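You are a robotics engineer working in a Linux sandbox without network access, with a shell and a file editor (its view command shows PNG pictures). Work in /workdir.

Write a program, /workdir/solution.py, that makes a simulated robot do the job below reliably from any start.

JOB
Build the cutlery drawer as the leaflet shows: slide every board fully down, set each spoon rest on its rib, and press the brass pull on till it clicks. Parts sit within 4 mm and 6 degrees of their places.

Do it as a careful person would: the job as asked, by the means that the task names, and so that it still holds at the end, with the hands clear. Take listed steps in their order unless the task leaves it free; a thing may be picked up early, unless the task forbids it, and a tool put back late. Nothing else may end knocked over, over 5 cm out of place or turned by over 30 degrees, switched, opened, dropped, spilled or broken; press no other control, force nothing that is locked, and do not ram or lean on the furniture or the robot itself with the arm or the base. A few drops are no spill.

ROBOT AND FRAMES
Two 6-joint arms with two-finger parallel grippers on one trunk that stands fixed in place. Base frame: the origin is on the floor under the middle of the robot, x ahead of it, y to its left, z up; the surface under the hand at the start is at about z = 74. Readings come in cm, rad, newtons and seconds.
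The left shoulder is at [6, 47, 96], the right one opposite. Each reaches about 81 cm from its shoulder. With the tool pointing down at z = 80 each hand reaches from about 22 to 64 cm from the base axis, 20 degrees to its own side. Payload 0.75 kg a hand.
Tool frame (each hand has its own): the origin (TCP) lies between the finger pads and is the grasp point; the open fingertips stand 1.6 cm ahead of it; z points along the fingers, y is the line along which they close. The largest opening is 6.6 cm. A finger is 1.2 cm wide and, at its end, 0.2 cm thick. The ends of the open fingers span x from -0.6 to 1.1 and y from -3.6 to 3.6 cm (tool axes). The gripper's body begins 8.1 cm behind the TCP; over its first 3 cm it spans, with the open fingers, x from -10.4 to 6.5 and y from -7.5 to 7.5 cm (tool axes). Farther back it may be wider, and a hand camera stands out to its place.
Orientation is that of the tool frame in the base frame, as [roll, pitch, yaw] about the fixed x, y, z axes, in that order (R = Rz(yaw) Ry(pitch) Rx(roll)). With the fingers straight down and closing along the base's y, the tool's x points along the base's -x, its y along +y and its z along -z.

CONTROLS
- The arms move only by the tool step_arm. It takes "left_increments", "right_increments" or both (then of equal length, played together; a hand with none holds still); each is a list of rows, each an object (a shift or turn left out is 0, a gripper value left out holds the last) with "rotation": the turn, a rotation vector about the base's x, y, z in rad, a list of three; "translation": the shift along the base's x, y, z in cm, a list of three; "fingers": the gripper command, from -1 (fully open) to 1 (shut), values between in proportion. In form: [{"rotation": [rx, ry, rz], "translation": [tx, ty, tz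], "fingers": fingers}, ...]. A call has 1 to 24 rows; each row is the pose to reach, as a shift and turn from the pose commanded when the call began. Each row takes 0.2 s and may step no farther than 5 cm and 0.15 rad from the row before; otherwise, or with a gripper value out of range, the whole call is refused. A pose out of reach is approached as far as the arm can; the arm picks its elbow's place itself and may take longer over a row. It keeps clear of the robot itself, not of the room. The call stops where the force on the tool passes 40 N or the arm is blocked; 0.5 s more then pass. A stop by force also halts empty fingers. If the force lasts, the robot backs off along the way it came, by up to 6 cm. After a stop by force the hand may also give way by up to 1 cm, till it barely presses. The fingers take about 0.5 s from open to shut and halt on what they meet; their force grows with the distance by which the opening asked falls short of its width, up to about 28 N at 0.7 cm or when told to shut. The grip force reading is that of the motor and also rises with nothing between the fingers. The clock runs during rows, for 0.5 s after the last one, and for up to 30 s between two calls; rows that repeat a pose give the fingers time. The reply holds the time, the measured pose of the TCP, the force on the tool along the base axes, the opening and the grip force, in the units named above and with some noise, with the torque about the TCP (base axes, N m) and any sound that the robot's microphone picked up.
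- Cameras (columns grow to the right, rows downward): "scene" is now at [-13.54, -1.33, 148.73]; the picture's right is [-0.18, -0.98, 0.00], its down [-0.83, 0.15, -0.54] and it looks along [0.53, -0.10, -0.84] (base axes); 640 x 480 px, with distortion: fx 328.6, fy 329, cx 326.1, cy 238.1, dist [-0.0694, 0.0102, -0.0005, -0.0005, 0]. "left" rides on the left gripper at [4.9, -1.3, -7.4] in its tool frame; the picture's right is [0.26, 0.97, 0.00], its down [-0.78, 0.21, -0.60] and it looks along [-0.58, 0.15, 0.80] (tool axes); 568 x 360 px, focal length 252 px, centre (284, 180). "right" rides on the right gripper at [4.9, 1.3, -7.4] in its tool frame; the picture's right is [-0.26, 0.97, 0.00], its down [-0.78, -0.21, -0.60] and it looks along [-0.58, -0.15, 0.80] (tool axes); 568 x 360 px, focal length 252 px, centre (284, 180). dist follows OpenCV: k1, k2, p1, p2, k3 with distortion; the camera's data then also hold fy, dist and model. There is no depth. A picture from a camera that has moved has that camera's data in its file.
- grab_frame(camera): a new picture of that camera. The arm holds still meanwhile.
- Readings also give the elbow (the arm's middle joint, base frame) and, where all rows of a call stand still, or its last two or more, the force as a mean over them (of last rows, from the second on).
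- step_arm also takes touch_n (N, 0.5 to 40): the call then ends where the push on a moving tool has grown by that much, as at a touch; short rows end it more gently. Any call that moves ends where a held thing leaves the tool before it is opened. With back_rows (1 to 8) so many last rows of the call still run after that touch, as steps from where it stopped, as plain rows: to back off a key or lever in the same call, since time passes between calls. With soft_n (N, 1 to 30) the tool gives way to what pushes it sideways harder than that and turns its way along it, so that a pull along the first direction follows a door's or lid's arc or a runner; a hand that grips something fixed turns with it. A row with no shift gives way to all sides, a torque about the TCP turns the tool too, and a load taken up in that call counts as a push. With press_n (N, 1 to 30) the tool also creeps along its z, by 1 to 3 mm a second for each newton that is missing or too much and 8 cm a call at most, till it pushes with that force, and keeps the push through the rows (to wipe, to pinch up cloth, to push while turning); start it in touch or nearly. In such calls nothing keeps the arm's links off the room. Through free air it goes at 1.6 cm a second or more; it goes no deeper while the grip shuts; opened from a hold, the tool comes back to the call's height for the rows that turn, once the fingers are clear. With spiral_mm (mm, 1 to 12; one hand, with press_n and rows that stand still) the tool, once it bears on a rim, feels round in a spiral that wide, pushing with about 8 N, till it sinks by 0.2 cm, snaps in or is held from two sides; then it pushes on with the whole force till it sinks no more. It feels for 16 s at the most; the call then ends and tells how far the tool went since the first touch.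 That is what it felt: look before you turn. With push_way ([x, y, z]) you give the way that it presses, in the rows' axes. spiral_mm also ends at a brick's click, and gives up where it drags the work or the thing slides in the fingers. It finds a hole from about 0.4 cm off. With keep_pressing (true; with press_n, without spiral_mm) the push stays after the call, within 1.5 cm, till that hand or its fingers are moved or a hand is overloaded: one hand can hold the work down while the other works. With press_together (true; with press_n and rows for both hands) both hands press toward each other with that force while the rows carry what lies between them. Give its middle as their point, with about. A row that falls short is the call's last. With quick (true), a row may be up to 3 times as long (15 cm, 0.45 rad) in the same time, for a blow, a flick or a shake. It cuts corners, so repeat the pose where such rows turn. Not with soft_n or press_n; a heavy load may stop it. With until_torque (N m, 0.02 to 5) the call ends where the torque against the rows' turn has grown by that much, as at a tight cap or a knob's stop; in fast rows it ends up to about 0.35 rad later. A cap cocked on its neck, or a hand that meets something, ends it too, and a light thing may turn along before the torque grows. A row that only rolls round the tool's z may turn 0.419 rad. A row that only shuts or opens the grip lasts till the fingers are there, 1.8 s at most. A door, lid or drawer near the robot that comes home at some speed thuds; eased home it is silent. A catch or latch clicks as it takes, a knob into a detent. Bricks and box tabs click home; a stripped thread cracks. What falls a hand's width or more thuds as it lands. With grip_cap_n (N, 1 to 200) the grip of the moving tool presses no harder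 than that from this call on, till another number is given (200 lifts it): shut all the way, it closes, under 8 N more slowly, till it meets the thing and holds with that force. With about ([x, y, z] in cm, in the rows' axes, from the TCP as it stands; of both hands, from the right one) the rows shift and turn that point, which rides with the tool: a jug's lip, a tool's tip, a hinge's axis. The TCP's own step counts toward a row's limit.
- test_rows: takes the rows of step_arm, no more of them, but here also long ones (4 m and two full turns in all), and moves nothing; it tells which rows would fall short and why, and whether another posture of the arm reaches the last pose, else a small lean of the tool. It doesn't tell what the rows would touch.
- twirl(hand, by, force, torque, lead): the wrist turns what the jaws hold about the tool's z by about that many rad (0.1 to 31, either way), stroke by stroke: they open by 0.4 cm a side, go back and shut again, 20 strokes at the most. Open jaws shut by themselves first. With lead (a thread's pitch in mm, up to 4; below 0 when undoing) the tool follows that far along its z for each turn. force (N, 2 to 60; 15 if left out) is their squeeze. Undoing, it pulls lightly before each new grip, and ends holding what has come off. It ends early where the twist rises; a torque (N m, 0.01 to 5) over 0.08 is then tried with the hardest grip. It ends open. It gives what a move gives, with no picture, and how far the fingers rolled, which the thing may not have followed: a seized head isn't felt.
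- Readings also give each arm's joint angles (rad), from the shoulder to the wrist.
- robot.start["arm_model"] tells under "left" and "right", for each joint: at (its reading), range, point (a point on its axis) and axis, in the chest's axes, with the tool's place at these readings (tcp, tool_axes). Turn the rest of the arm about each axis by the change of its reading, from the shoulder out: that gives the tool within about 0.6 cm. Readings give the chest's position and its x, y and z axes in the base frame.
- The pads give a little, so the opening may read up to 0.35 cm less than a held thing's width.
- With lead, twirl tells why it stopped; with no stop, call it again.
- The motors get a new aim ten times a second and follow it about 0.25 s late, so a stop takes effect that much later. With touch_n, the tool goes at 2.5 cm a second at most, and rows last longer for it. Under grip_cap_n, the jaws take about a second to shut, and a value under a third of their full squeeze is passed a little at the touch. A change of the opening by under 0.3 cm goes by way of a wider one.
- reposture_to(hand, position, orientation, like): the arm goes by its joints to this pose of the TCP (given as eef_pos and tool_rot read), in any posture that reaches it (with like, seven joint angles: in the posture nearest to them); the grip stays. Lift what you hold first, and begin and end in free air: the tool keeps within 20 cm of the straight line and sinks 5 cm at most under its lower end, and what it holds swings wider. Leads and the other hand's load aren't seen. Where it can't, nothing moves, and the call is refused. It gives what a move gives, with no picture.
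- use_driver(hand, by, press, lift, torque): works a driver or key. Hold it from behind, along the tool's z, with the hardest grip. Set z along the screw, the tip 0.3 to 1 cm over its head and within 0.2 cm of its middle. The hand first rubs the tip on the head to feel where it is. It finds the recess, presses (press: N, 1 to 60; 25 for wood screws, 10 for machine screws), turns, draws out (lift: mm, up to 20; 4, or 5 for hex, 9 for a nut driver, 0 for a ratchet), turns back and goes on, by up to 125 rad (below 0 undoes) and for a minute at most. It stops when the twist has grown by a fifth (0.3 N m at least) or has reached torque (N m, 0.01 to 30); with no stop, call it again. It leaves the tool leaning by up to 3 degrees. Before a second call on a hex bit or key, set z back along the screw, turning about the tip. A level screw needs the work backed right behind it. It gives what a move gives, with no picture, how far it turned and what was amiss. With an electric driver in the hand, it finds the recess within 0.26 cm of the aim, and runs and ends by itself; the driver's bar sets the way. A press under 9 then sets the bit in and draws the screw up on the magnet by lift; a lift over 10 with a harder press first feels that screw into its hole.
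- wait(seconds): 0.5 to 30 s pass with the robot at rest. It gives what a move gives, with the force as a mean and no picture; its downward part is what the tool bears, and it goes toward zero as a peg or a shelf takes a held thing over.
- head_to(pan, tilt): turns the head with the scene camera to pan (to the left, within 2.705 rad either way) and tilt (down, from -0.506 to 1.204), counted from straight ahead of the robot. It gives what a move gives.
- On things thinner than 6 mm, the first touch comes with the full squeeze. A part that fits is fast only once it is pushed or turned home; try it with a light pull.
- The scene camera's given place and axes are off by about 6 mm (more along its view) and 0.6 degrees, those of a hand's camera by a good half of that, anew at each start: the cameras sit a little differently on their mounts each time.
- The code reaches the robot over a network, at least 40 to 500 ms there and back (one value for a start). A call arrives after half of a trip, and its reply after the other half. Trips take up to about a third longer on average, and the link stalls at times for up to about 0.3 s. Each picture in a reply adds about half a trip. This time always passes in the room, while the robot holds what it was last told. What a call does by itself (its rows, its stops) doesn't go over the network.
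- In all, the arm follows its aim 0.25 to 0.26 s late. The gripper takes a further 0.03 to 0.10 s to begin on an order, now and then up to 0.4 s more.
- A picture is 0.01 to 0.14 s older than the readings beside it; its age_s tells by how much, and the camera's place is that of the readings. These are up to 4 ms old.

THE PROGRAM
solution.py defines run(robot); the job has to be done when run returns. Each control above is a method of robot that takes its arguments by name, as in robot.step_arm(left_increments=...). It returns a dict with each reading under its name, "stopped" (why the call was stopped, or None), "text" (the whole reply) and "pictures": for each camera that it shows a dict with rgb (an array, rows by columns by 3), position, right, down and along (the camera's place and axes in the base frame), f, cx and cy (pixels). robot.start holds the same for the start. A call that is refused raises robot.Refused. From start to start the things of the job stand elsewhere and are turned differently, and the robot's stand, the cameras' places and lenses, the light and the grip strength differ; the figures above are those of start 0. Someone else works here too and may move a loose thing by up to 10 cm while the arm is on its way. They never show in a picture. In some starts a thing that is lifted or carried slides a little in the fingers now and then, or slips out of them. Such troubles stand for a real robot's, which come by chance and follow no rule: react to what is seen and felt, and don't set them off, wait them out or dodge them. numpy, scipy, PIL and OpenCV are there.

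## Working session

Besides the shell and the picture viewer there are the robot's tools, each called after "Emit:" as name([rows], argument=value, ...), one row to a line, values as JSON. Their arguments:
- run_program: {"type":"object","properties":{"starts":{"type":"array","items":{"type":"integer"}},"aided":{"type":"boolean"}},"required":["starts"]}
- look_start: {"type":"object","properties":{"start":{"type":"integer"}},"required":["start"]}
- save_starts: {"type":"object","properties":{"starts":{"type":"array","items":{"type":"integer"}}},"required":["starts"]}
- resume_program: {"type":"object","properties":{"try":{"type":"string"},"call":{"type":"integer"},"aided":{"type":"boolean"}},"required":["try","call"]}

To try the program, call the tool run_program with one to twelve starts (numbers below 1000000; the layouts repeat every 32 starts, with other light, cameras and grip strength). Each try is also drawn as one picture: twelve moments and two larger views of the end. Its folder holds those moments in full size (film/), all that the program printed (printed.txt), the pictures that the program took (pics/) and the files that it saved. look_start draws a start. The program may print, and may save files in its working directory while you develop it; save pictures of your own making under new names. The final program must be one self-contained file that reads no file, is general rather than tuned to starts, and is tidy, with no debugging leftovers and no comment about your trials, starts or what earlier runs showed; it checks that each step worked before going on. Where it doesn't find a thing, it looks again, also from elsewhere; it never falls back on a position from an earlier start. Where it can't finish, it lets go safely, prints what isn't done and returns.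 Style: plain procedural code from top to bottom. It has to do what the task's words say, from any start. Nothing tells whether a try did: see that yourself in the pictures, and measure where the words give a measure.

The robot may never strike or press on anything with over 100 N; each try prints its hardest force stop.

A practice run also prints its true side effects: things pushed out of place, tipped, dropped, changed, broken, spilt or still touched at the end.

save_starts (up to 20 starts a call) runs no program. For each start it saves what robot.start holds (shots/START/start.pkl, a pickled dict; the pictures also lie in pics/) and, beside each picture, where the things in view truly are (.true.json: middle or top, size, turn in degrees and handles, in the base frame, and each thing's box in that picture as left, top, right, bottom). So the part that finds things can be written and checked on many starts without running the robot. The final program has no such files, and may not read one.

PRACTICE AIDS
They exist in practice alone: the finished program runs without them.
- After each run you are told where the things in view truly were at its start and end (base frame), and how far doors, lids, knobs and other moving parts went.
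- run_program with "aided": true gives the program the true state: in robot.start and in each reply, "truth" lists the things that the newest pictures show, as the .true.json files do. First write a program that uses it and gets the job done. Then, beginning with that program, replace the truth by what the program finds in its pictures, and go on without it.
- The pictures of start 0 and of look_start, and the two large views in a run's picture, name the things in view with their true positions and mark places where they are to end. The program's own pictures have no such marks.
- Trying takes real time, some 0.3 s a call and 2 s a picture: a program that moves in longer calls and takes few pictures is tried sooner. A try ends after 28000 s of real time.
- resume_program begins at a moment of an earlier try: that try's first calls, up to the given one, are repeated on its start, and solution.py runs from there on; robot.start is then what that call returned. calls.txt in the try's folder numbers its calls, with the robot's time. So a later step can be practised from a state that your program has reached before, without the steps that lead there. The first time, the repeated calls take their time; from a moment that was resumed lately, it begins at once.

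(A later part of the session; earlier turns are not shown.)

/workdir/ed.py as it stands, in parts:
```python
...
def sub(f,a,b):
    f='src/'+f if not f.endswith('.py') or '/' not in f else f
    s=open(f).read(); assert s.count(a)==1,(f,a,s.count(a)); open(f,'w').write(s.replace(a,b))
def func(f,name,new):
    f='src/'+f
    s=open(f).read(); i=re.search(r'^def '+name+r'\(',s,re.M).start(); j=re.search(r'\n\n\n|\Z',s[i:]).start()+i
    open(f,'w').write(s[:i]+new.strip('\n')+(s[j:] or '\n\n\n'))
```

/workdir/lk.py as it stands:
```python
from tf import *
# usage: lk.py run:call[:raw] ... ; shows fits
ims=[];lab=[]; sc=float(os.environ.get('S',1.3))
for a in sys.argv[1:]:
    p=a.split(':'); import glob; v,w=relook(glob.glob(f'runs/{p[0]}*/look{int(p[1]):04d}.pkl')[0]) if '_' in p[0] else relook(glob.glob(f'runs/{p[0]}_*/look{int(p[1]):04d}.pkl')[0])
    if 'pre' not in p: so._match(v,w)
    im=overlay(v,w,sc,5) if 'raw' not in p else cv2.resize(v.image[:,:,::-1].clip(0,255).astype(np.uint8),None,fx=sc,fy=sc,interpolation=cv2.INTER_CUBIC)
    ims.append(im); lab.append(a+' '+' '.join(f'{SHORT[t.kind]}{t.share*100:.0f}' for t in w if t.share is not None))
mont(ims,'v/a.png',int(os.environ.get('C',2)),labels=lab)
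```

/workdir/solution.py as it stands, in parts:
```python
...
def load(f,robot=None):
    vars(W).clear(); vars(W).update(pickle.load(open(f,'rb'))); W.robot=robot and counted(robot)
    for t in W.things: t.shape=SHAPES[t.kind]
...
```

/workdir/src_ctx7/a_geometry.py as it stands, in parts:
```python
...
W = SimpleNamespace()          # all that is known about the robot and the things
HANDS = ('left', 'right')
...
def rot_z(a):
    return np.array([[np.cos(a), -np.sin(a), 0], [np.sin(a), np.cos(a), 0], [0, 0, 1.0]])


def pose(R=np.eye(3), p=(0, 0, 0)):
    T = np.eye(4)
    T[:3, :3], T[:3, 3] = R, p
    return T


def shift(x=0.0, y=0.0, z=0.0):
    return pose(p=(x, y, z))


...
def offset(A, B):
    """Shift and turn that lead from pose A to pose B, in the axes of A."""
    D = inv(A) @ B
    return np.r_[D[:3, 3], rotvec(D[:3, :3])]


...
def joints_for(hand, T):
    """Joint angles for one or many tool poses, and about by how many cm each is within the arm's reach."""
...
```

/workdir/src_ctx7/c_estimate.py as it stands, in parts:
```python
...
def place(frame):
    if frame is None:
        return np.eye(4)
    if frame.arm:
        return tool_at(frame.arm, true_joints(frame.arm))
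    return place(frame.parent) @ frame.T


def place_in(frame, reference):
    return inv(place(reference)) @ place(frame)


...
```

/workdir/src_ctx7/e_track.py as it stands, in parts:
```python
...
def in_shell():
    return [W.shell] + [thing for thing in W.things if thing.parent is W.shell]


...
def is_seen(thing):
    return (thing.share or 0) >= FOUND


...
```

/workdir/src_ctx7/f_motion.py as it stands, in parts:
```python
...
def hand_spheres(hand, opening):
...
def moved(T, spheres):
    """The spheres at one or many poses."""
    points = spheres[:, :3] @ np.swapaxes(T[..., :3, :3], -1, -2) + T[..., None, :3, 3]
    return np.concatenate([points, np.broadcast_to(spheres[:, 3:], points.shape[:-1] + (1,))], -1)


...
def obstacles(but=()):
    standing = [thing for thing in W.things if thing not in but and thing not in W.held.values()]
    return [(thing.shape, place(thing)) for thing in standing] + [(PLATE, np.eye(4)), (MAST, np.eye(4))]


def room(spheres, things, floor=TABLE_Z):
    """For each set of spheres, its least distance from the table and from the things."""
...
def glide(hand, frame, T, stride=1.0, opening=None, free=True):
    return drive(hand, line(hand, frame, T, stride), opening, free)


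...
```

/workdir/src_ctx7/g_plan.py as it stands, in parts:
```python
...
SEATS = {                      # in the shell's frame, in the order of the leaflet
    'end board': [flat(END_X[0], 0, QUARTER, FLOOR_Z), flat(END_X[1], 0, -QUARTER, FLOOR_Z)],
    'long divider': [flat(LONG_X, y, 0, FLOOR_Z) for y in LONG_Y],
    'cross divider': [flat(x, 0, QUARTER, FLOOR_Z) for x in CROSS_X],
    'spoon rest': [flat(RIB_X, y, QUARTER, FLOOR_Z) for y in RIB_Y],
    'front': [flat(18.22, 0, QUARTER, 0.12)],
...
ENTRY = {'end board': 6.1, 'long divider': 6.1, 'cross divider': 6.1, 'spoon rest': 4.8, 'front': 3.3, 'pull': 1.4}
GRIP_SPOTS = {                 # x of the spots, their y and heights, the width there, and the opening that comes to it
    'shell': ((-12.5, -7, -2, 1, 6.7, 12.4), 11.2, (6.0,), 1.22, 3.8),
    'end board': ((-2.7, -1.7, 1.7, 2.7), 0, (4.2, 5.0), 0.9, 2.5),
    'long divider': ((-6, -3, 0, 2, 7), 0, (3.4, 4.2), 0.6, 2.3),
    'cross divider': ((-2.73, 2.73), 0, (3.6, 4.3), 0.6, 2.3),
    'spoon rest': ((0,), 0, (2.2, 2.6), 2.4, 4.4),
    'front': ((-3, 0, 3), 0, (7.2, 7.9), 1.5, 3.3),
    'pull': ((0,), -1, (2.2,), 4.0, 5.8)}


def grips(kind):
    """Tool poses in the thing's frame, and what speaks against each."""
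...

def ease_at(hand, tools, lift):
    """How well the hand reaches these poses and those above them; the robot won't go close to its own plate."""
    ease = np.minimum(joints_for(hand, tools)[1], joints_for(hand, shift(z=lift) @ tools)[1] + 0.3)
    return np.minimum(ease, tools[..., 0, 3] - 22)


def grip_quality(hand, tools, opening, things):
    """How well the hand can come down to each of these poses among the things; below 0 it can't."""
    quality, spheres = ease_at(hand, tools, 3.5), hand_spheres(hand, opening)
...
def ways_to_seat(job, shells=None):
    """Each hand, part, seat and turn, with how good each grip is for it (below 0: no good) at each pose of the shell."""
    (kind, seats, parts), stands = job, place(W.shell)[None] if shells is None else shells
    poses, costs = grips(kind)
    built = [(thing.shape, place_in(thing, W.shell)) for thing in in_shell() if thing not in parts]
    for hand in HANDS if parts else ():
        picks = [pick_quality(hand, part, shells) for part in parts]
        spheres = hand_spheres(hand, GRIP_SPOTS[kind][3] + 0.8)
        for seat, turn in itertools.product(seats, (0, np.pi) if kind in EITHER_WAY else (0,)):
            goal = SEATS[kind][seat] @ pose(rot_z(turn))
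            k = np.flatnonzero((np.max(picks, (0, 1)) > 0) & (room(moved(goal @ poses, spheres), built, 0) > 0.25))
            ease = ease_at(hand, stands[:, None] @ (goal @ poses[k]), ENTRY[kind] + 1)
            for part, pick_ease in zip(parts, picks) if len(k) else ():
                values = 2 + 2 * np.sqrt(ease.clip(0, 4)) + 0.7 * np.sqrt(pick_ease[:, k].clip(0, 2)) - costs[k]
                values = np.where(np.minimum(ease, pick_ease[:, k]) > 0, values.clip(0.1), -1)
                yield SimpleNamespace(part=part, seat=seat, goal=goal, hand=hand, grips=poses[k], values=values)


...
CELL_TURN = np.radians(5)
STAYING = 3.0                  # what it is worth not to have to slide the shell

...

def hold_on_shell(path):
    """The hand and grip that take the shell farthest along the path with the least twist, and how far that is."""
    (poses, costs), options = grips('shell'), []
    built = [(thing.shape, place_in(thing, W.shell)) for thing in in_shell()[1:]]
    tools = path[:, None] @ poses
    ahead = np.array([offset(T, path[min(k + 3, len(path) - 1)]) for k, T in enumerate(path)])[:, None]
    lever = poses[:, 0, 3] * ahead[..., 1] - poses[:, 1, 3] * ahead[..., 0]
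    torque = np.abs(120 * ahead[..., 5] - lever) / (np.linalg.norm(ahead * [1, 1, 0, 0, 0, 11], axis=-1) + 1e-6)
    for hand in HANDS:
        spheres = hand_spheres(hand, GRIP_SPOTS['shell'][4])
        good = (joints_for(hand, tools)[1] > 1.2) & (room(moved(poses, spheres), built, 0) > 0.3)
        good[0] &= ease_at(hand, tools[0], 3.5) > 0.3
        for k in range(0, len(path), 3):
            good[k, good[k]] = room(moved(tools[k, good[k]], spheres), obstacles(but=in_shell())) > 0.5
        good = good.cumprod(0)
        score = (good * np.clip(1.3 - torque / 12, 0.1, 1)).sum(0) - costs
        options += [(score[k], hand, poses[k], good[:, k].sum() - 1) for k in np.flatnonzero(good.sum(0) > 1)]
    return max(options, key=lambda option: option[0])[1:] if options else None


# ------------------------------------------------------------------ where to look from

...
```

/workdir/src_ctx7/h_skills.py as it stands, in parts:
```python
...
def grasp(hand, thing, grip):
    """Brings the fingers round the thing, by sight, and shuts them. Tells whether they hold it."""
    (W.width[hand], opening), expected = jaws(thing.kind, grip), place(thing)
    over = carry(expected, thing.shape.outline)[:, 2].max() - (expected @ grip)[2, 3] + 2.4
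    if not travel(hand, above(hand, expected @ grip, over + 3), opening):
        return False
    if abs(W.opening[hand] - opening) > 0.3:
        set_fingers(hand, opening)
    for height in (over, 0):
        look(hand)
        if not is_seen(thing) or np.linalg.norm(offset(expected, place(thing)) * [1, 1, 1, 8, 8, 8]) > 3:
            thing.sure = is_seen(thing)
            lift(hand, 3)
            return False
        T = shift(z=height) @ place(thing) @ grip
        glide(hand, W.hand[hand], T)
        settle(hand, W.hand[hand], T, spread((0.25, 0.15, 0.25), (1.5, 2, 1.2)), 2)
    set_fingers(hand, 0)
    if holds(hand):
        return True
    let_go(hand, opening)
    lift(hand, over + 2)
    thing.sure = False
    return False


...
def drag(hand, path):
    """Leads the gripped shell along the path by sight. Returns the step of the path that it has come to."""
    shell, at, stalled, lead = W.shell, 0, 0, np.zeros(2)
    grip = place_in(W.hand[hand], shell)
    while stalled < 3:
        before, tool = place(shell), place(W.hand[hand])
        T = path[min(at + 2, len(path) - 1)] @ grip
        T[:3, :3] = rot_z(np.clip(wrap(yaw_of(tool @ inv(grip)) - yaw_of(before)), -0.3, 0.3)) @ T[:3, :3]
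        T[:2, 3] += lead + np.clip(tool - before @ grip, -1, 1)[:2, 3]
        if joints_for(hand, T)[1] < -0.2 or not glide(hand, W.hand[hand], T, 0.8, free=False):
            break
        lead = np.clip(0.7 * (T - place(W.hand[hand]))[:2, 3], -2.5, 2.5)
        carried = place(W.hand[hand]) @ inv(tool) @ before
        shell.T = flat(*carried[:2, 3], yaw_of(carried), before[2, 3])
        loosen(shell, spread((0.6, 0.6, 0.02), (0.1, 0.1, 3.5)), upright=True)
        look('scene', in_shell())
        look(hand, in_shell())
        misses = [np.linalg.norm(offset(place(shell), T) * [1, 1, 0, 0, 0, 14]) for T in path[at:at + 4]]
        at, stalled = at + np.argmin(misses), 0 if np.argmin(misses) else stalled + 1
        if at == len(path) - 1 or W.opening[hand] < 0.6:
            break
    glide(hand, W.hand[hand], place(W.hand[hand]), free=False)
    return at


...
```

```bash
cd /workdir; sed -n 118,275p src/d_vision.py; rm -f v/a.png; S=1.2 C=2 python lk.py 032_start104:185 032_start104:288 032_start104:170 032_start104:191
```

```text
def edge_samples(view, scene, wanted, gap):
    """Visible points on the edges of the wanted frames' bodies, with the contrast expected across them."""
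    chosen = [n for n, body in enumerate(scene) if body[0] in wanted]
    edges = np.concatenate([carry(scene[n][2], scene[n][1].edges) for n in chosen])
    owner = np.concatenate([[n] * len(scene[n][1].edges) for n in chosen])
    (width, height), K, eye = view.size, view.K, view.T[:3, 3]
    c = project(view, edges)[1]
    first, last = np.zeros(len(edges)), np.ones(len(edges))
    for border in ([K[0, 0], 0, K[0, 2] - 3], [-K[0, 0], 0, width - 4 - K[0, 2]],
                   [0, K[1, 1], K[1, 2] - 3], [0, -K[1, 1], height - 4 - K[1, 2]]):
        a, b = c[:, 0] @ border, c[:, 1] @ border
        t = a / np.where(np.abs(a - b) < 1e-9, 1e-9, a - b)
        first = np.where(a < 0, np.maximum(first, np.where(b < 0, 2, t)), first)
        last = np.where((b < 0) & (a >= 0), np.minimum(last, t), last)
    k = np.flatnonzero(last > first)
    ends = edges[k, :1] + np.c_[first[k], last[k]][:, :, None] * (edges[k, 1:] - edges[k, :1])
    uv, c = project(view, ends)
    span = uv[:, 1] - uv[:, 0]
    length = np.linalg.norm(span, axis=1)
    count = np.where(length > 3, np.maximum(1, (length - 2) // gap), 0).astype(int)
    e = np.repeat(np.arange(len(k)), count)
    s = (np.arange(len(e)) - np.repeat(np.cumsum(count) - count, count) + 0.5) / count[e]
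    in_space = s / c[e, 1, 2] / (s / c[e, 1, 2] + (1 - s) / c[e, 0, 2])
    points, uv = ends[e, 0] + in_space[:, None] * (ends[e, 1] - ends[e, 0]), uv[e, 0] + s[:, None] * span[e]
    far = np.linalg.norm(points - eye, axis=1)
    i = np.flatnonzero(cast(scene, eye, pixel_rays(view, uv))[0] > far - 0.03)
    e, tangent = e[i], span[e[i]] / length[e[i], None]
    normal, body = tangent[:, ::-1] * [-1, 1], owner[k[e]]
    beside = cast(scene, eye, pixel_rays(view, np.vstack([uv[i] - 1.5 * normal, uv[i] + 1.5 * normal])))
    distance, material, light, who = [x.reshape(2, -1) for x in beside]
    sign = np.where((material == STEEL).any(0), 0, np.log(light[1] / light[0]))
    sign = np.where(np.isin(material, (BRASS, GREEN)).any(0) & (sign != 0), np.where(material[0] == material[1], 0.1, 1), sign)
    keep = ((distance > far[i] - 0.6) | (who == body)).all(0) & ~((material == ROBOT) & (who != body)).any(0)
    samples = dict(points=points[i], uv=uv[i], normal=normal, tangent=tangent, body=body, edge=k[e], sign=sign,
                   half=np.minimum(gap, length[e] / count[e] - 1) / 2, material=material.T, far=far[i])
    return SimpleNamespace(**{name: values[keep] for name, values in samples.items()})


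def edge_profiles(view, S, reach):
    """Strength of the edges met at each pixel step along each sample's normal, and their place between pixels."""
    line = S.uv[:, None] + np.arange(-reach - 2, reach + 3)[:, None] * S.normal[:, None]
    colour = 0
    for k in (-0.75, -0.25, 0.25, 0.75):
        at = (line + (k * S.half[:, None] * S.tangent)[:, None]).astype(np.float32)
        colour = colour + cv2.remap(view.image, at[..., 0], at[..., 1], cv2.INTER_LINEAR, None, cv2.BORDER_REPLICATE) / 4
    slope, grey = (colour[:, 2:] - colour[:, :-2]) / 2, colour.mean(2)
    size = np.sqrt((slope ** 2).mean(2))
    before, middle, after = size[:, :-2], size[:, 1:-1], size[:, 2:]
    peak = (middle >= after) & (middle > before)
    fraction = np.where(peak, (after - before) / (2 * np.maximum(2 * middle - after - before, 1e-6)), 0)
    contrast = 3 * middle / ((grey[:, 4:] + grey[:, :-4]) / 2 + 15)
    agrees = np.sign(slope[:, 1:-1].mean(2)) * S.sign[:, None]
    worth = np.where(np.abs(S.sign)[:, None] < 0.15, 0.6, np.where(agrees > 0, 1, np.where(agrees > -0.3, 0.4, 0.05)))
    for material in (BRASS, GREEN):
        i = np.flatnonzero((S.material == material).any(1))
        if len(i):
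            like = cv2.remap(view.like[..., material], *line[i].astype(np.float32).transpose(2, 0, 1), cv2.INTER_LINEAR)
            like, inside = np.stack([like[:, :-4], like[:, 4:]]), (S.material[i] == material).T[..., None]
            worth[i] = 0.2 + 0.8 * np.clip(2 * np.where(inside, like, 1).min(0) - 1.4 * np.where(inside, 0, like).max(0), 0, 1)
    return np.where(peak, worth * contrast ** 2 / (contrast ** 2 + 0.005), 0), fraction


def attraction(strength, fraction, width):
    """For each half-pixel place on each normal: the score there, and the place of the edge that draws it."""
    steps = strength.shape[1]
    best = np.argsort(-strength, 1)[:, :max(3, steps // 4)]
    heights = np.take_along_axis(strength, best, 1).astype(np.float32)
    peaks = (best + np.take_along_axis(fraction, best, 1)).astype(np.float32)
    x = np.arange(2 * steps - 1, dtype=np.float32) / 2
    score = np.zeros((len(best), len(x)), np.float32)
    aim = np.zeros_like(score)
    for height, peak in zip(heights.T[:, :, None], peaks.T[:, :, None]):
        value = height / (1 + ((x - peak) / width) ** 2) ** 2
        aim, score = np.where(value > score, peak, aim), np.maximum(value, score)
    return score, aim - steps // 2


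def sample_twists(view, S):
    """How far each sample moves along its normal (pixels) for a twist of its body."""
    c, n = project(view, S.points)[1], S.normal * view.K[[0, 1], [0, 1]]
    g = np.c_[n / c[:, 2:], -(n * c[:, :2]).sum(1) / c[:, 2] ** 2] @ view.T[:3, :3].T
    return np.c_[g, np.cross(S.points, g)]


def sample_jacobian(view, scene, S):
    G, J, camera = sample_twists(view, S), np.zeros((len(S.uv), len(W.cov))), twist(W.camera[view.name])
    for n in np.unique(S.body):
        J[S.body == n] = G[S.body == n] @ (twist(scene[n][0]) - camera)
    return J


def sample_weights(view, S, scores):
    """The samples of one edge share most of their error."""
    together = np.bincount(S.edge, scores)[S.edge]
    return scores / (0.12 + together * (0.06 + (0.015 * view.K[0, 0] / S.far) ** 2))


def align(J, now, profiles, widths, tries):
    """Best of several robust fits; the unknowns are in standard deviations and now is how far they have moved."""
    size, reach, rows = J.shape[1], profiles[0].shape[1] // 2, np.arange(len(J))
    outer = (J[:, :, None] * J[:, None]).reshape(len(J), -1)
    X = W.random.normal(size=(tries, size)) * W.random.uniform(0.3, 1.4, (tries, 1)) - now
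    X[0] = 0
    for width in widths:
        (score, aim), trust = attraction(*profiles, width), 1 / (1 + width ** 2)
        for _ in range(3):
            moved = X.astype(np.float32) @ J.T
            at = np.clip(np.round(2 * (moved + reach)).astype(int), 0, 4 * reach)
            weight = score[rows, at] * (np.abs(moved) <= reach)
            curvature = trust * (weight @ outer).reshape(-1, size, size) + np.eye(size)
            pull = trust * (weight * (aim[rows, at] - moved)) @ J - now - X
            X = X + np.linalg.solve(curvature, pull[..., None])[..., 0]
        order = np.argsort(((X + now) ** 2).sum(1) - weight.sum(1))[:max(1, len(X) * 2 // 3)]
        X = X[order]
    return X[0]


def fit(view, wanted):
    """Corrects the estimate till the edges of the wanted frames lie on those in the picture.

    Returns for each of them the share of its edges that was found (None if too little of it is in view),
    and a mean of these."""
    root = np.linalg.cholesky((W.cov + W.cov.T) / 2 + 1e-11 * np.eye(len(W.cov)))
    moved, reach = np.zeros(len(root)), None
    for stage in ('coarse', 'medium', 'fine', 'last'):
        view.T, scene = place(W.camera[view.name]), bodies()
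        S = edge_samples(view, scene, wanted, 4.0 if stage in ('fine', 'last') or len(wanted) < 2 else 7.0)
        if len(S.uv) < 6:
            return [None] * len(wanted), 0
        J = sample_jacobian(view, scene, S) @ root
        if stage == 'last':
            break
        values, vectors = np.linalg.eigh(J.T @ J)
        basis = vectors[:, -int(np.clip((values > 0.05).sum(), 1, 18)):]
        if reach is None:
            reach = int(np.clip(3 * np.percentile(np.linalg.norm(J, axis=1), 90) + 2, 3, 60))
            tries = 1 if reach < 5 else 40 if reach < 12 else 150 if reach < 35 else 300
        else:
            reach, tries = min(reach, 8 if stage == 'medium' else 4), 1
        widths = [w for w in (17, 12, 8, 5, 3, 2, 1.3) if w <= max(reach / 2.5, 2)]
        step = align((J @ basis).astype(np.float32), basis.T @ moved, edge_profiles(view, S, reach), widths, tries)
        step = basis @ (step + basis.T @ moved) - moved
        correct(root @ step)
        moved += step
    profiles = edge_profiles(view, S, 3)
    score, aim = (table[:, 6] for table in attraction(*profiles, 1.3))
    weights = sample_weights(view, S, score * score.clip(0, 0.4) / 0.4)
    narrowed = np.linalg.inv(J.T @ (J * weights[:, None]) + np.eye(len(root)))
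    step = narrowed @ (J.T @ (weights * aim) - moved)
    correct(root @ step)
    W.cov, view.T, view.surprise = root @ narrowed @ root.T, place(W.camera[view.name]), np.linalg.norm(moved + step)
    score = attraction(*profiles, 1.3 if view.name == 'scene' else 2.2)[0][:, 6]
    expected = np.where(np.abs(S.sign) > 0.25, 1.0, np.where(S.sign == 0, 0.4, 0.3))
    owned = np.array([np.isin(S.body, [n for n, body in enumerate(scene) if body[0] is frame]) for frame in wanted])
    found, due = owned @ score, owned @ expected + 1e-6
    return [a / b if b > 4 else None for a, b in zip(found, due)], np.average(found / due, weights=np.sqrt(due))
```

View /workdir/v/a.png

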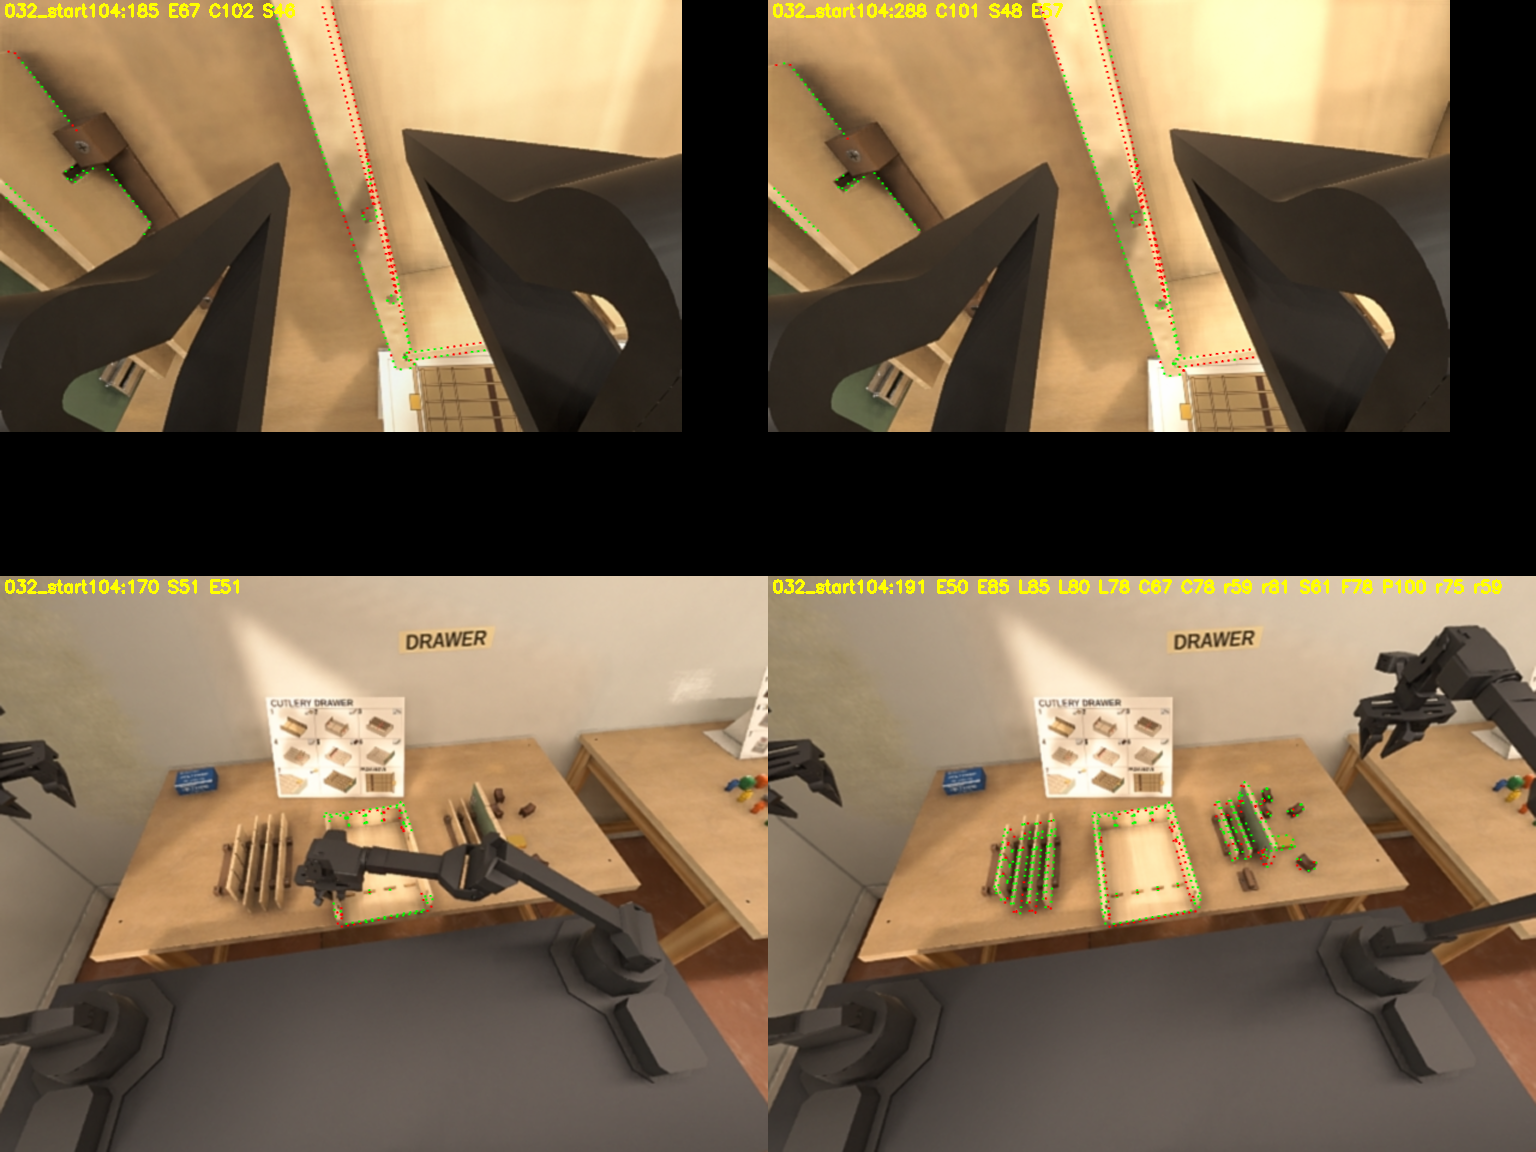

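```bash
cd /workdir; cat > e1.py <<'E'
from ed import *
func('g_plan.py','ease_at','''def ease_at(hand, tools, lift):
    """How well the hand reaches these poses and those above them, clear of the leaflet and of the robot's own plate."""
    ease = np.minimum(joints_for(hand, tools)[1], joints_for(hand, shift(z=lift) @ tools)[1] + 0.3)
    ease = np.minimum(ease, tools[..., 0, 3] - 22)
    tall = [(shape, T) for shape, T in obstacles() if shape.high[2] > 15]
    ease[ease > 0] = np.minimum(ease[ease > 0], 2 * (room(moved(tools[ease > 0], HAND_BULK), tall, 0) - 1.2))
    return ease
''')
sub('g_plan.py','''    'pull': ((0,), -1, (2.2,), 4.0, 5.8)}
''','''    'pull': ((0,), -1, (2.2,), 4.0, 5.8)}
HAND_BULK = np.array([(-8.6, 0, -12.6, 3), (5.6, 0, -8.5, 2.8), (0, -6, -9.5, 2.5), (0, 6, -9.5, 2.5)])
FRONT_BULK = np.array([(x, -0.2, 1, 1) for x in np.linspace(-12.6, 12.6, 18)])
''')
sub('g_plan.py','''    for hand in HANDS if parts else ():
        picks''','''    space = np.full(len(stands), 4.0)
    if kind == 'front':
        space = 3 * (room(moved(stands @ SEATS[kind][0], FRONT_BULK), obstacles(but=parts + in_shell()), 0) - 1)
    for hand in HANDS if parts else ():
        picks''')
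sub('g_plan.py',"ease = ease_at(hand, stands[:, None] @ (goal @ poses[k]), ENTRY[kind] + 1)","ease = np.minimum(ease_at(hand, stands[:, None] @ (goal @ poses[k]), ENTRY[kind] + 1), space[:, None])")
func('g_plan.py','hold_on_shell','''def hold_on_shell(path):
    """The hand and grip that take the shell farthest along the path with the least twist, and how far that is."""
    (poses, costs), options = grips('shell'), []
    built = [(thing.shape, place_in(thing, W.shell)) for thing in in_shell()[1:]]
    ahead = np.array([offset(T, path[min(k + 3, len(path) - 1)]) for k, T in enumerate(path)])[:, None]
    lever = poses[:, 0, 3] * ahead[..., 1] - poses[:, 1, 3] * ahead[..., 0]
    torque = (FOOT_RADIUS ** 2 * ahead[..., 5] - lever) / (np.linalg.norm(ahead * [1, 1, 0, 0, 0, FOOT_RADIUS], axis=-1) + 1e-6)
    tools, twisted = path[:, None] @ poses, path[:, None] @ poses
    twisted[..., :3, :3] = np.array([[rot_z(x) for x in row] for row in 0.5 * np.tanh(torque / 12)]) @ tools[..., :3, :3]
    for hand in HANDS:
        spheres = hand_spheres(hand, GRIP_SPOTS['shell'][4])
        good = (joints_for(hand, twisted)[1] > 1.2) & (room(moved(poses, spheres), built, 0) > 0.3)
        good &= np.abs(joints_for(hand, twisted)[0] - joints_for(hand, tools[0])[0])[..., 5].cumsum(0) < np.inf
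        good[0] &= ease_at(hand, tools[0], 3.5) > 0.3
        for k in range(0, len(path), 3):
            good[k, good[k]] = room(moved(twisted[k, good[k]], spheres), obstacles(but=in_shell())) > 0.5
        good = good.cumprod(0)
        score = (good * np.clip(1.7 - np.abs(torque) / 15, 0.1, 1)).sum(0) - costs
        options += [(score[k], hand, poses[k], good[:, k].sum() - 1) for k in np.flatnonzero(good.sum(0) > 1)]
    return max(options, key=lambda option: option[0])[1:] if options else None
''')
sub('g_plan.py','''        good &= np.abs(joints_for(hand, twisted)[0] - joints_for(hand, tools[0])[0])[..., 5].cumsum(0) < np.inf
''','''        good &= np.abs(np.diff(joints_for(hand, np.r_[tools[:1], twisted])[0], axis=0)).max(-1) < 1
''')
sub('g_plan.py','''STAYING = 3.0 ''','''FOOT_RADIUS = 19               # how far from its middle the shell rubs on the table
STAYING = 3.0 ''')
sub('h_skills.py','while stalled < 3:','while stalled < 7:')
sub('h_skills.py','-0.3, 0.3)) @ T[:3, :3]','-0.5, 0.5)) @ T[:3, :3]')
sub('h_skills.py','''    glide(hand, W.hand[hand], place(W.hand[hand]), free=False)
    return at''','''    glide(hand, W.hand[hand], pose((place(shell) @ grip)[:3, :3], place(W.hand[hand])[:3, 3]), free=False)
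    return at''')
sub('h_skills.py','''        if not is_seen(thing) or np.linalg.norm(offset(expected, place(thing)) * [1, 1, 1, 8, 8, 8]) > 3:
            thing.sure = is_seen(thing)''','''        seen = any(map(is_seen, in_shell())) or not height if thing is W.shell else is_seen(thing)
        if not seen or np.linalg.norm(offset(expected, place(thing)) * [1, 1, 1, 8, 8, 8]) > 3:
            thing.sure = seen''')
E
python e1.py; ./mk.sh; cat sim.py
```

```text
# kinematic test of the planner
from tf import *
import core as co
def setup(s,seed):
    r=start(s); co.begin(r); W=co.W; W.random=np.random.default_rng(seed)
    T=layout_truth(s); x=[t for t in T if t['name']=='long divider'][0]['centre'][0]
    def add(k,U):
        t=co.new_thing(k); co.put(t,None,U,spread(.01,.01)); W.things.append(t)
    for t in T: add(NAMES[t['name']],truth_pose(t))
    for k,p in (('left rack',(x,28.5)),('right rack',(x+3,-34.2)),('stand',(x-14,-32.6))): add(k,flat(*p,0))
    W.shell=[t for t in W.things if t.kind=='shell'][0]; W.table_edge=x-17.3
    for h in HANDS: W.q[h]=PARKED.copy()
    return W
out=[]
def drive(hand,path,opening=None,free=True):
    W=co.W; W.q[hand]=np.array(path[-1]); 
    if opening is not None: W.opening[hand]=opening
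    return True
def set_fingers(hand,o): co.W.opening[hand]=co.W.width[hand]-.12 if o==0 else o
def look(c,wanted=None):
    for t in wanted or co.W.things: t.share=1
    return True
def park(h):
    if not co.travel(h,PARKED): out.append('NOPARK')
def put_in(way): co.lower(way,0); return True
def watch(hand,part,anew=False):
    if os.environ.get('WATCH') and not _watch(hand,part,anew): out.append('NOWATCH')
_watch=co.watch
def sits(way): return True
def logged(n,f):
    def g(*a): r=f(*a); out.append(n(r,*a)); return r
    return g
vars(co).update(drive=drive,set_fingers=set_fingers,look=look,park=park,put_in=put_in,watch=watch,sits=sits,inspect=lambda t:True)
co.fit_part=logged(lambda r,w:f"{SHORT[w.part.kind]}{w.hand[0]}{w.value:.1f}"+('' if r else '!!'),co.fit_part)
co.slide_shell=logged(lambda r,p:f"<{len(p)}:{p[-1][0,3]:.0f},{p[-1][1,3]:.0f},{np.degrees(yaw_of(p[-1])):.0f}>"+('' if r else '!!'),co.slide_shell)
co.set_down=logged(lambda r,w:f"aside({SHORT[w.part.kind]})"+('' if r else '!!'),co.set_down)
co.make_room=logged(lambda r,*a:'' if r else 'room!!',co.make_room)
for n in ('grasp','bring'): setattr(co,n,logged(lambda r,*a,n=n:'' if r else n+'!',getattr(co,n)))
if os.environ.get('DBG'):
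    co.prospect=logged(lambda r,w,d:f"\n  [{SHORT[w.part.kind]} {co.place(w.part)[:2,3].round(0)}->{w.target[:2,3].round(0)} {r:.1f}]",co.prospect)
    co.way_aside=logged(lambda r,t:'' if r else f"\n  [{SHORT[t.kind]} none]",co.way_aside)
if __name__=='__main__':
  for s in map(int,sys.argv[1:]):
    W=setup(s%32,s); out.clear(); t0=time.time()
    try: co.build()
    except Exception: out.append(traceback.format_exc())
    print(s,'OK' if not co.open_jobs() else 'FAIL',' '.join(o for o in out if o),f'{time.time()-t0:.0f}s',flush=True)
```

```bash
cd /workdir; mkdir -p simrun && cp core.py solution.py simrun/ 2>/dev/null; (OMP_NUM_THREADS=1 python sim.py $(seq 0 2 31) > s0.txt 2>&1 &) ; (OMP_NUM_THREADS=1 python sim.py $(seq 1 2 31) > s1.txt 2>&1 &) ; sleep 5; rm -f v/a.png; python - <<'E'
import cv2,numpy as np
ims=[cv2.resize(cv2.imread(f'/workdir/shots/{s}/pics/000_scene.png')[60:330,100:580],None,fx=1.6,fy=1.6,interpolation=cv2.INTER_CUBIC) for s in (16,23,18,15)]
cv2.imwrite('/workdir/v/a.png',np.vstack([np.hstack(ims[:2]),np.hstack(ims[2:])]))
import json
for s in (16,18,23):
    th={}
    for c in ['scene','left','right']:
        for t in json.load(open(f'/workdir/shots/{s}/pics/000_{c}.true.json'))['things']: th[(t['name'],tuple(t['centre']))]=t
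    print(s,[(t['name'][-6:],t['centre'],t['yaw'],t.get('tilt')) for t in th.values() if t['name'] in('drawer shell','drawer front','edge pull','spoon rest','drawer leaflet')])
E
cat src/e_yfind.py | sed -n '/^def resting/,/^def [a-qs-z]/p'
```

```text
16 [(' shell', [55.1, -2.0, 77.5], -81.0, 0), ('n rest', [36.7, -24.8, 75.3], 1.0, 0), ('n rest', [35.7, -51.2, 75.3], 51.0, 0), ('n rest', [58.4, -53.7, 75.3], -103.0, 0), ('n rest', [37.5, -43.2, 75.3], -56.0, 0), (' front', [57.6, -47.0, 76.0], -91.0, 76), ('e pull', [47.2, -52.4, 74.8], -64.0, 0)]
18 [(' shell', [40.3, -3.5, 77.5], -95.0, 0), ('n rest', [35.4, -49.1, 75.3], 175.0, 0), ('n rest', [63.2, -36.5, 75.3], -59.0, 0), ('n rest', [61.4, -25.5, 75.3], 102.0, 0), ('n rest', [42.9, -51.0, 75.3], 160.0, 0), (' front', [42.5, -38.5, 78.8], -90.0, 0), ('e pull', [26.2, -28.0, 75.0], 174.0, 22), ('eaflet', [76.5, -5.9, 87.3], -87.0, 0)]
23 [(' shell', [36.4, -2.6, 77.5], -99.0, 0), ('n rest', [34.6, -48.2, 75.3], 27.0, 0), ('n rest', [66.0, -33.3, 75.3], 159.0, 0), ('n rest', [39.6, -58.7, 75.3], 109.0, 0), ('n rest', [56.1, -45.4, 75.3], 73.0, 0), (' front', [42.5, -38.5, 78.8], -90.0, 0), ('e pull', [25.5, -33.0, 75.8], -90.0, 4), ('eaflet', [67.9, 2.1, 87.3], -95.0, 0)]
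def resting(kind, fallen):
    """The ways in which a part can stand on the table (the pull also tipped onto its lip) and, once fallen, lie on it."""
    shape, poses = SHAPES[kind], []
    turns = [np.eye(3)] + [rot_x(0.4)] * (kind == 'pull')
    turns += [rot_x(QUARTER), rot_x(-QUARTER), rot_x(np.pi), rot_y(QUARTER), rot_y(-QUARTER)] * fallen
    for R in turns:
        corners = (shape.outline - shape.middle) @ R.T
        if R[2, 2] > 0.9 or np.ptp(corners[:, 2]) < 3.2 * np.ptp(corners[:, :2], axis=0).min():
            span = 180 if abs(R[2, 2]) > 0.9 and kind in EITHER_WAY else 360
            poses += [T @ pose(R, (0, 0, -corners[:, 2].min())) @ shift(*-shape.middle)
                      for T in headings(span, min(15, 80 / shape.radius))]
    return poses


def around(point, reach):
```

View /workdir/v/a.png

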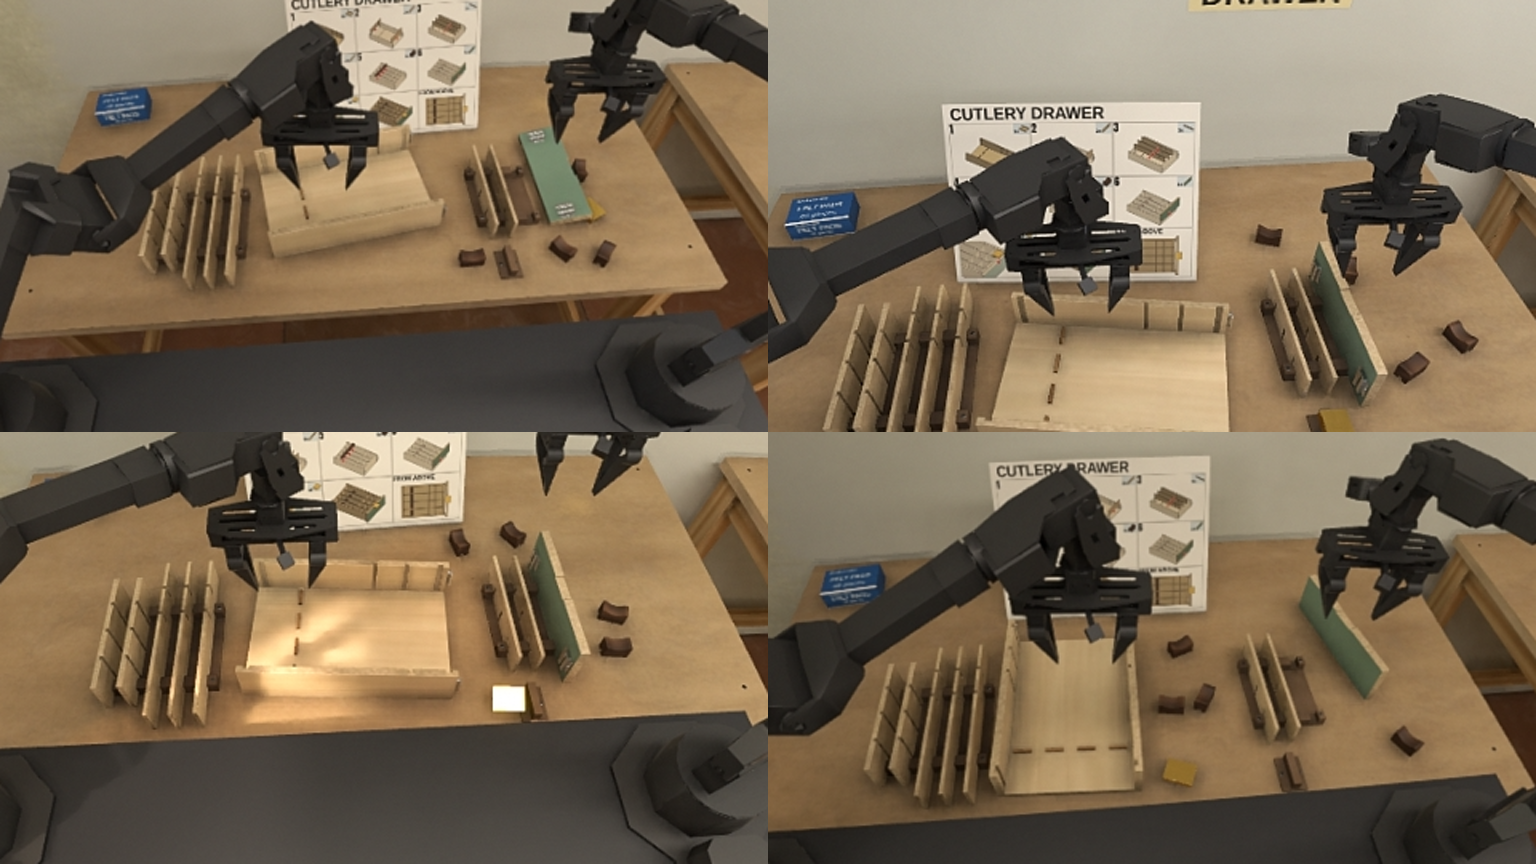

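```bash
cd /workdir; sleep 560; cat s0.txt s1.txt | sort -n | cut -c1-230
```

```text
0 OK El6.9 <25:41,-2,-30> El6.9 Ll6.9 Ll6.6 Ll6.3 Cr6.7 <7:41,-8,-25> Cr5.3 rr7.0 rr7.0 rr6.6 aside(r) rr6.2 Fr6.5 Pr6.2 32s
1 OK El6.9 <27:40,1,-18> El6.5 Ll7.0 Ll6.9 Ll6.6 Cr6.7 <5:39,-3,-8> Cr4.8 rr7.0 rr7.0 rr6.2 aside(F) aside(r) rr6.7 aside(P) <14:43,-3,-68> Fr7.0 Pr7.0 60s
2 OK El6.9 <24:44,-5,153> El6.9 Ll6.5 Ll6.3 <25:35,-6,-82> Ll6.4 Cr6.8 Cr6.8 rr7.0 rr6.5 aside(r) <24:45,-12,163> rr7.3 aside(r) rr7.0 Fr7.0 Pr7.0 52s
3 OK El6.9 <36:36,-8,101> El6.9 Ll6.5 Ll6.4 Ll6.3 Cr6.8 Cr6.8 rr7.0 rr7.0 rr7.0 rr7.0 <12:44,-4,156> Fr6.7 Pr7.0 15s
4 OK El6.9 <24:44,-5,151> El6.9 Ll6.4 Ll6.2 <7:41,-6,121> Ll6.3 Cr6.8 Cr5.3 rr7.0 rr7.0 rr6.1 rr5.5 Fr5.0 Pr6.0 20s
5 FAIL El6.9 <25:43,-5,152> El6.9 Ll6.4 Ll6.3 Ll5.8 Cr6.8 Cr6.8 rr7.0 rr6.6 <11:39,-8,107> rr7.0 rr7.0 Fr5.1 room!! room!! room!! room!! 18s
6 OK El6.7 <52:42,-1,-22> El6.9 Ll6.9 Ll6.6 Ll6.3 Cr6.7 aside(P) <6:41,-6,-27> Cr5.3 rr7.0 rr7.0 <36:48,-8,133> rr7.0 aside(r) rr7.0 Fr6.5 Pr6.5 57s
7 OK El6.9 <24:44,-5,150> El6.9 Ll6.4 Ll6.3 Ll5.8 Cr6.8 <36:42,-10,-25> Cr5.3 rr7.0 rr7.0 rr7.0 rr6.1 Fr6.5 Pr5.1 13s
8 OK El6.7 <31:44,-4,-60> El6.9 Ll6.3 Ll6.3 Ll6.3 Cr6.8 <35:39,-9,110> Cr5.3 rr7.0 rr7.0 rr6.1 aside(r) rr7.1 Fr5.7 Pr5.8 25s
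9 OK El6.9 <18:42,-5,165> El6.9 Ll6.5 Ll6.1 <35:41,-6,-25> Ll6.6 Cr6.8 Cr5.3 rr7.0 rr7.0 rr7.0 aside(r) rr5.7 Fr6.4 Pr6.1 31s
10 OK El6.9 <26:44,-4,152> El6.9 Ll6.4 Ll6.3 Ll5.8 Cr6.8 <37:46,-9,-38> Cr5.3 rr7.0 rr7.0 rr6.4 <34:46,-11,167> rr6.1 Fr6.9 Pr7.0 13s
11 OK El5.9 <26:43,-6,144> El6.9 Ll6.3 Ll6.1 Ll5.8 Cr6.8 <36:43,-9,-31> Cr5.3 rr7.0 rr5.9 aside(r) rr6.8 aside(r) rr5.9 Fr6.5 Pr6.5 47s
12 OK El6.9 <27:44,-5,151> El6.9 Ll6.4 Ll6.3 <6:43,-6,126> Ll6.1 Cr6.8 Cr6.8 rr7.0 rr7.0 rr6.5 aside(r) <34:43,-3,-69> rr6.9 Fr7.0 Pr6.9 33s
13 OK El6.9 <26:43,-5,141> El6.9 Ll6.4 Ll6.1 Ll5.8 Cr6.8 <34:40,-7,-24> Cr5.3 rr7.0 rr7.0 rr6.8 rr4.7 Fr6.4 Pr6.5 12s
14 OK El6.9 <23:42,-5,155> El6.9 Ll6.5 Ll6.3 <37:40,0,-25> Ll7.0 Cr6.7 <6:40,-5,-25> Cr5.3 rr7.0 rr6.1 rr5.9 <7:40,-11,-20> rr5.5 Fr6.5 Pr6.5 16s
15 OK El6.9 <6:37,4,3> El5.1 Ll7.0 Ll7.0 Ll6.6 Cr6.3 room!! Cr3.9 rr6.8 rr6.5 rr6.3 <51:64,-24,108> rr7.0 <13:62,-17,163> Fr7.0 Pr6.7 44s
16 OK El6.7 <38:40,-2,104> El6.9 Ll6.9 Ll6.7 Ll6.4 Cr6.7 <26:44,-7,-21> Cr6.7 rr7.0 rr7.0 rr7.0 rr5.2 <5:41,-3,-36> Fr6.5 Pr6.5 13s
17 OK El6.9 <35:35,-6,-87> El6.9 Ll6.9 Ll6.6 Ll6.4 Cr6.8 <3:33,-7,-87> Cr5.3 rr7.0 rr6.2 rr6.0 aside(r) <20:45,-12,178> rr7.3 Fr7.0 Pr7.0 29s
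18 FAIL El6.9 <23:43,-3,155> El6.9 Ll6.5 Ll6.3 Ll5.8 Cr6.8 <12:37,-7,105> Cr5.3 rr7.0 rr7.0 rr6.9 rr6.1 <12:44,-7,155> Fr6.9 room!! room!! room!! room!! 16s
19 OK El6.9 <37:45,-3,-46> El6.9 Ll6.3 Ll6.3 Ll6.3 Cr6.7 <35:44,-7,124> Cr5.3 rr7.0 rr7.0 rr6.7 aside(r) <35:44,-5,-71> rr7.3 Fr7.0 Pr7.0 31s
20 OK El6.4 <31:43,-5,149> El6.9 Ll6.4 Ll6.2 <26:33,-5,-86> Ll6.4 Cr6.8 <16:42,-9,-26> Cr5.3 rr7.0 rr7.0 rr7.0 aside(r) rr6.6 Fr6.5 Pr5.2 34s
21 OK El6.9 <21:38,3,4> El5.1 Ll7.0 Ll7.0 Ll6.4 Cr6.3 <11:41,-7,-26> Cr5.3 rr7.0 rr7.0 rr7.0 <4:39,-4,-11> rr6.1 <16:41,-4,-81> Fr7.0 Pr7.0 12s
22 OK El6.9 <27:43,-6,138> El6.9 Ll6.3 Ll6.1 Ll5.8 Cr6.8 <6:40,-5,113> Cr4.8 rr7.0 rr7.0 rr7.0 rr6.0 <9:44,-8,153> Fr6.9 Pr7.0 15s
23 OK El6.9 <6:40,-4,-124> room!! El3.3 Ll6.9 <8:34,-7,-89> Ll6.6 Ll6.4 Cr6.8 Cr5.3 rr7.0 rr6.9 rr5.4 aside(r) <3:32,-8,-89> rr5.0 <3:34,-6,-89> Fr7.0 Pr7.0 60s
24 OK El5.9 <28:43,-5,141> El6.9 Ll6.4 Ll6.1 Ll5.8 Cr6.8 <4:42,-6,126> Cr5.3 rr7.0 rr7.0 rr6.9 <30:38,-6,-89> rr7.0 Fr7.0 Pr7.0 14s
25 OK El6.9 <56:43,-0,-18> El6.9 Ll6.9 Ll6.6 Ll6.2 Cr6.7 aside(r) <5:41,-4,-28> Cr5.3 rr7.0 rr7.0 <34:46,-6,132> rr7.0 aside(F) aside(r) rr7.3 Fr5.9 Pr6.5 77s
26 OK El6.9 <6:38,5,175> aside(r) <30:39,-3,-70> El6.9 Ll6.9 Ll6.6 Ll6.6 Cr6.8 Cr6.8 rr7.0 <24:47,-0,40> rr7.0 rr6.0 rr5.5 <22:38,-3,-65> Fr7.0 Pr6.5 49s
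27 OK El6.8 <27:46,-6,138> El6.9 Ll5.9 <37:45,-4,-42> Ll6.3 Ll6.3 Cr6.7 <6:44,-8,-17> Cr4.8 rr7.0 rr7.0 aside(r) rr7.1 aside(r) rr5.8 <9:40,0,-47> Fr6.9 Pr6.9 57s
28 OK El6.9 <28:43,-6,137> El6.9 Ll6.3 Ll6.1 Ll5.8 Cr6.8 <4:41,-6,122> Cr5.3 rr7.0 rr7.0 rr7.0 <30:35,-6,-93> rr7.0 Fr7.0 Pr7.0 15s
29 OK El6.9 <34:34,-6,-87> El6.9 Ll6.9 Ll6.6 Ll6.4 Cr6.8 Cr5.3 rr6.9 rr6.5 aside(r) <21:45,-14,173> rr7.6 aside(r) rr7.2 Fr7.0 Pr6.9 47s
30 OK El6.9 <9:37,2,180> El4.5 Ll7.0 Ll7.0 Ll6.4 Cr6.8 Cr6.8 <9:38,-5,175> rr7.0 rr6.8 <24:37,-2,-70> rr5.8 <3:38,-3,-65> rr5.7 <6:33,-0,-85> Fr7.0 Pr7.0 13s
31 OK El6.9 <52:42,1,-23> El6.9 Ll6.9 Ll6.6 Ll6.4 Cr6.6 <5:39,-3,-8> Cr4.7 rr7.0 rr7.0 rr7.0 rr6.1 <13:41,-3,-68> Fr7.0 Pr6.9 12s
```

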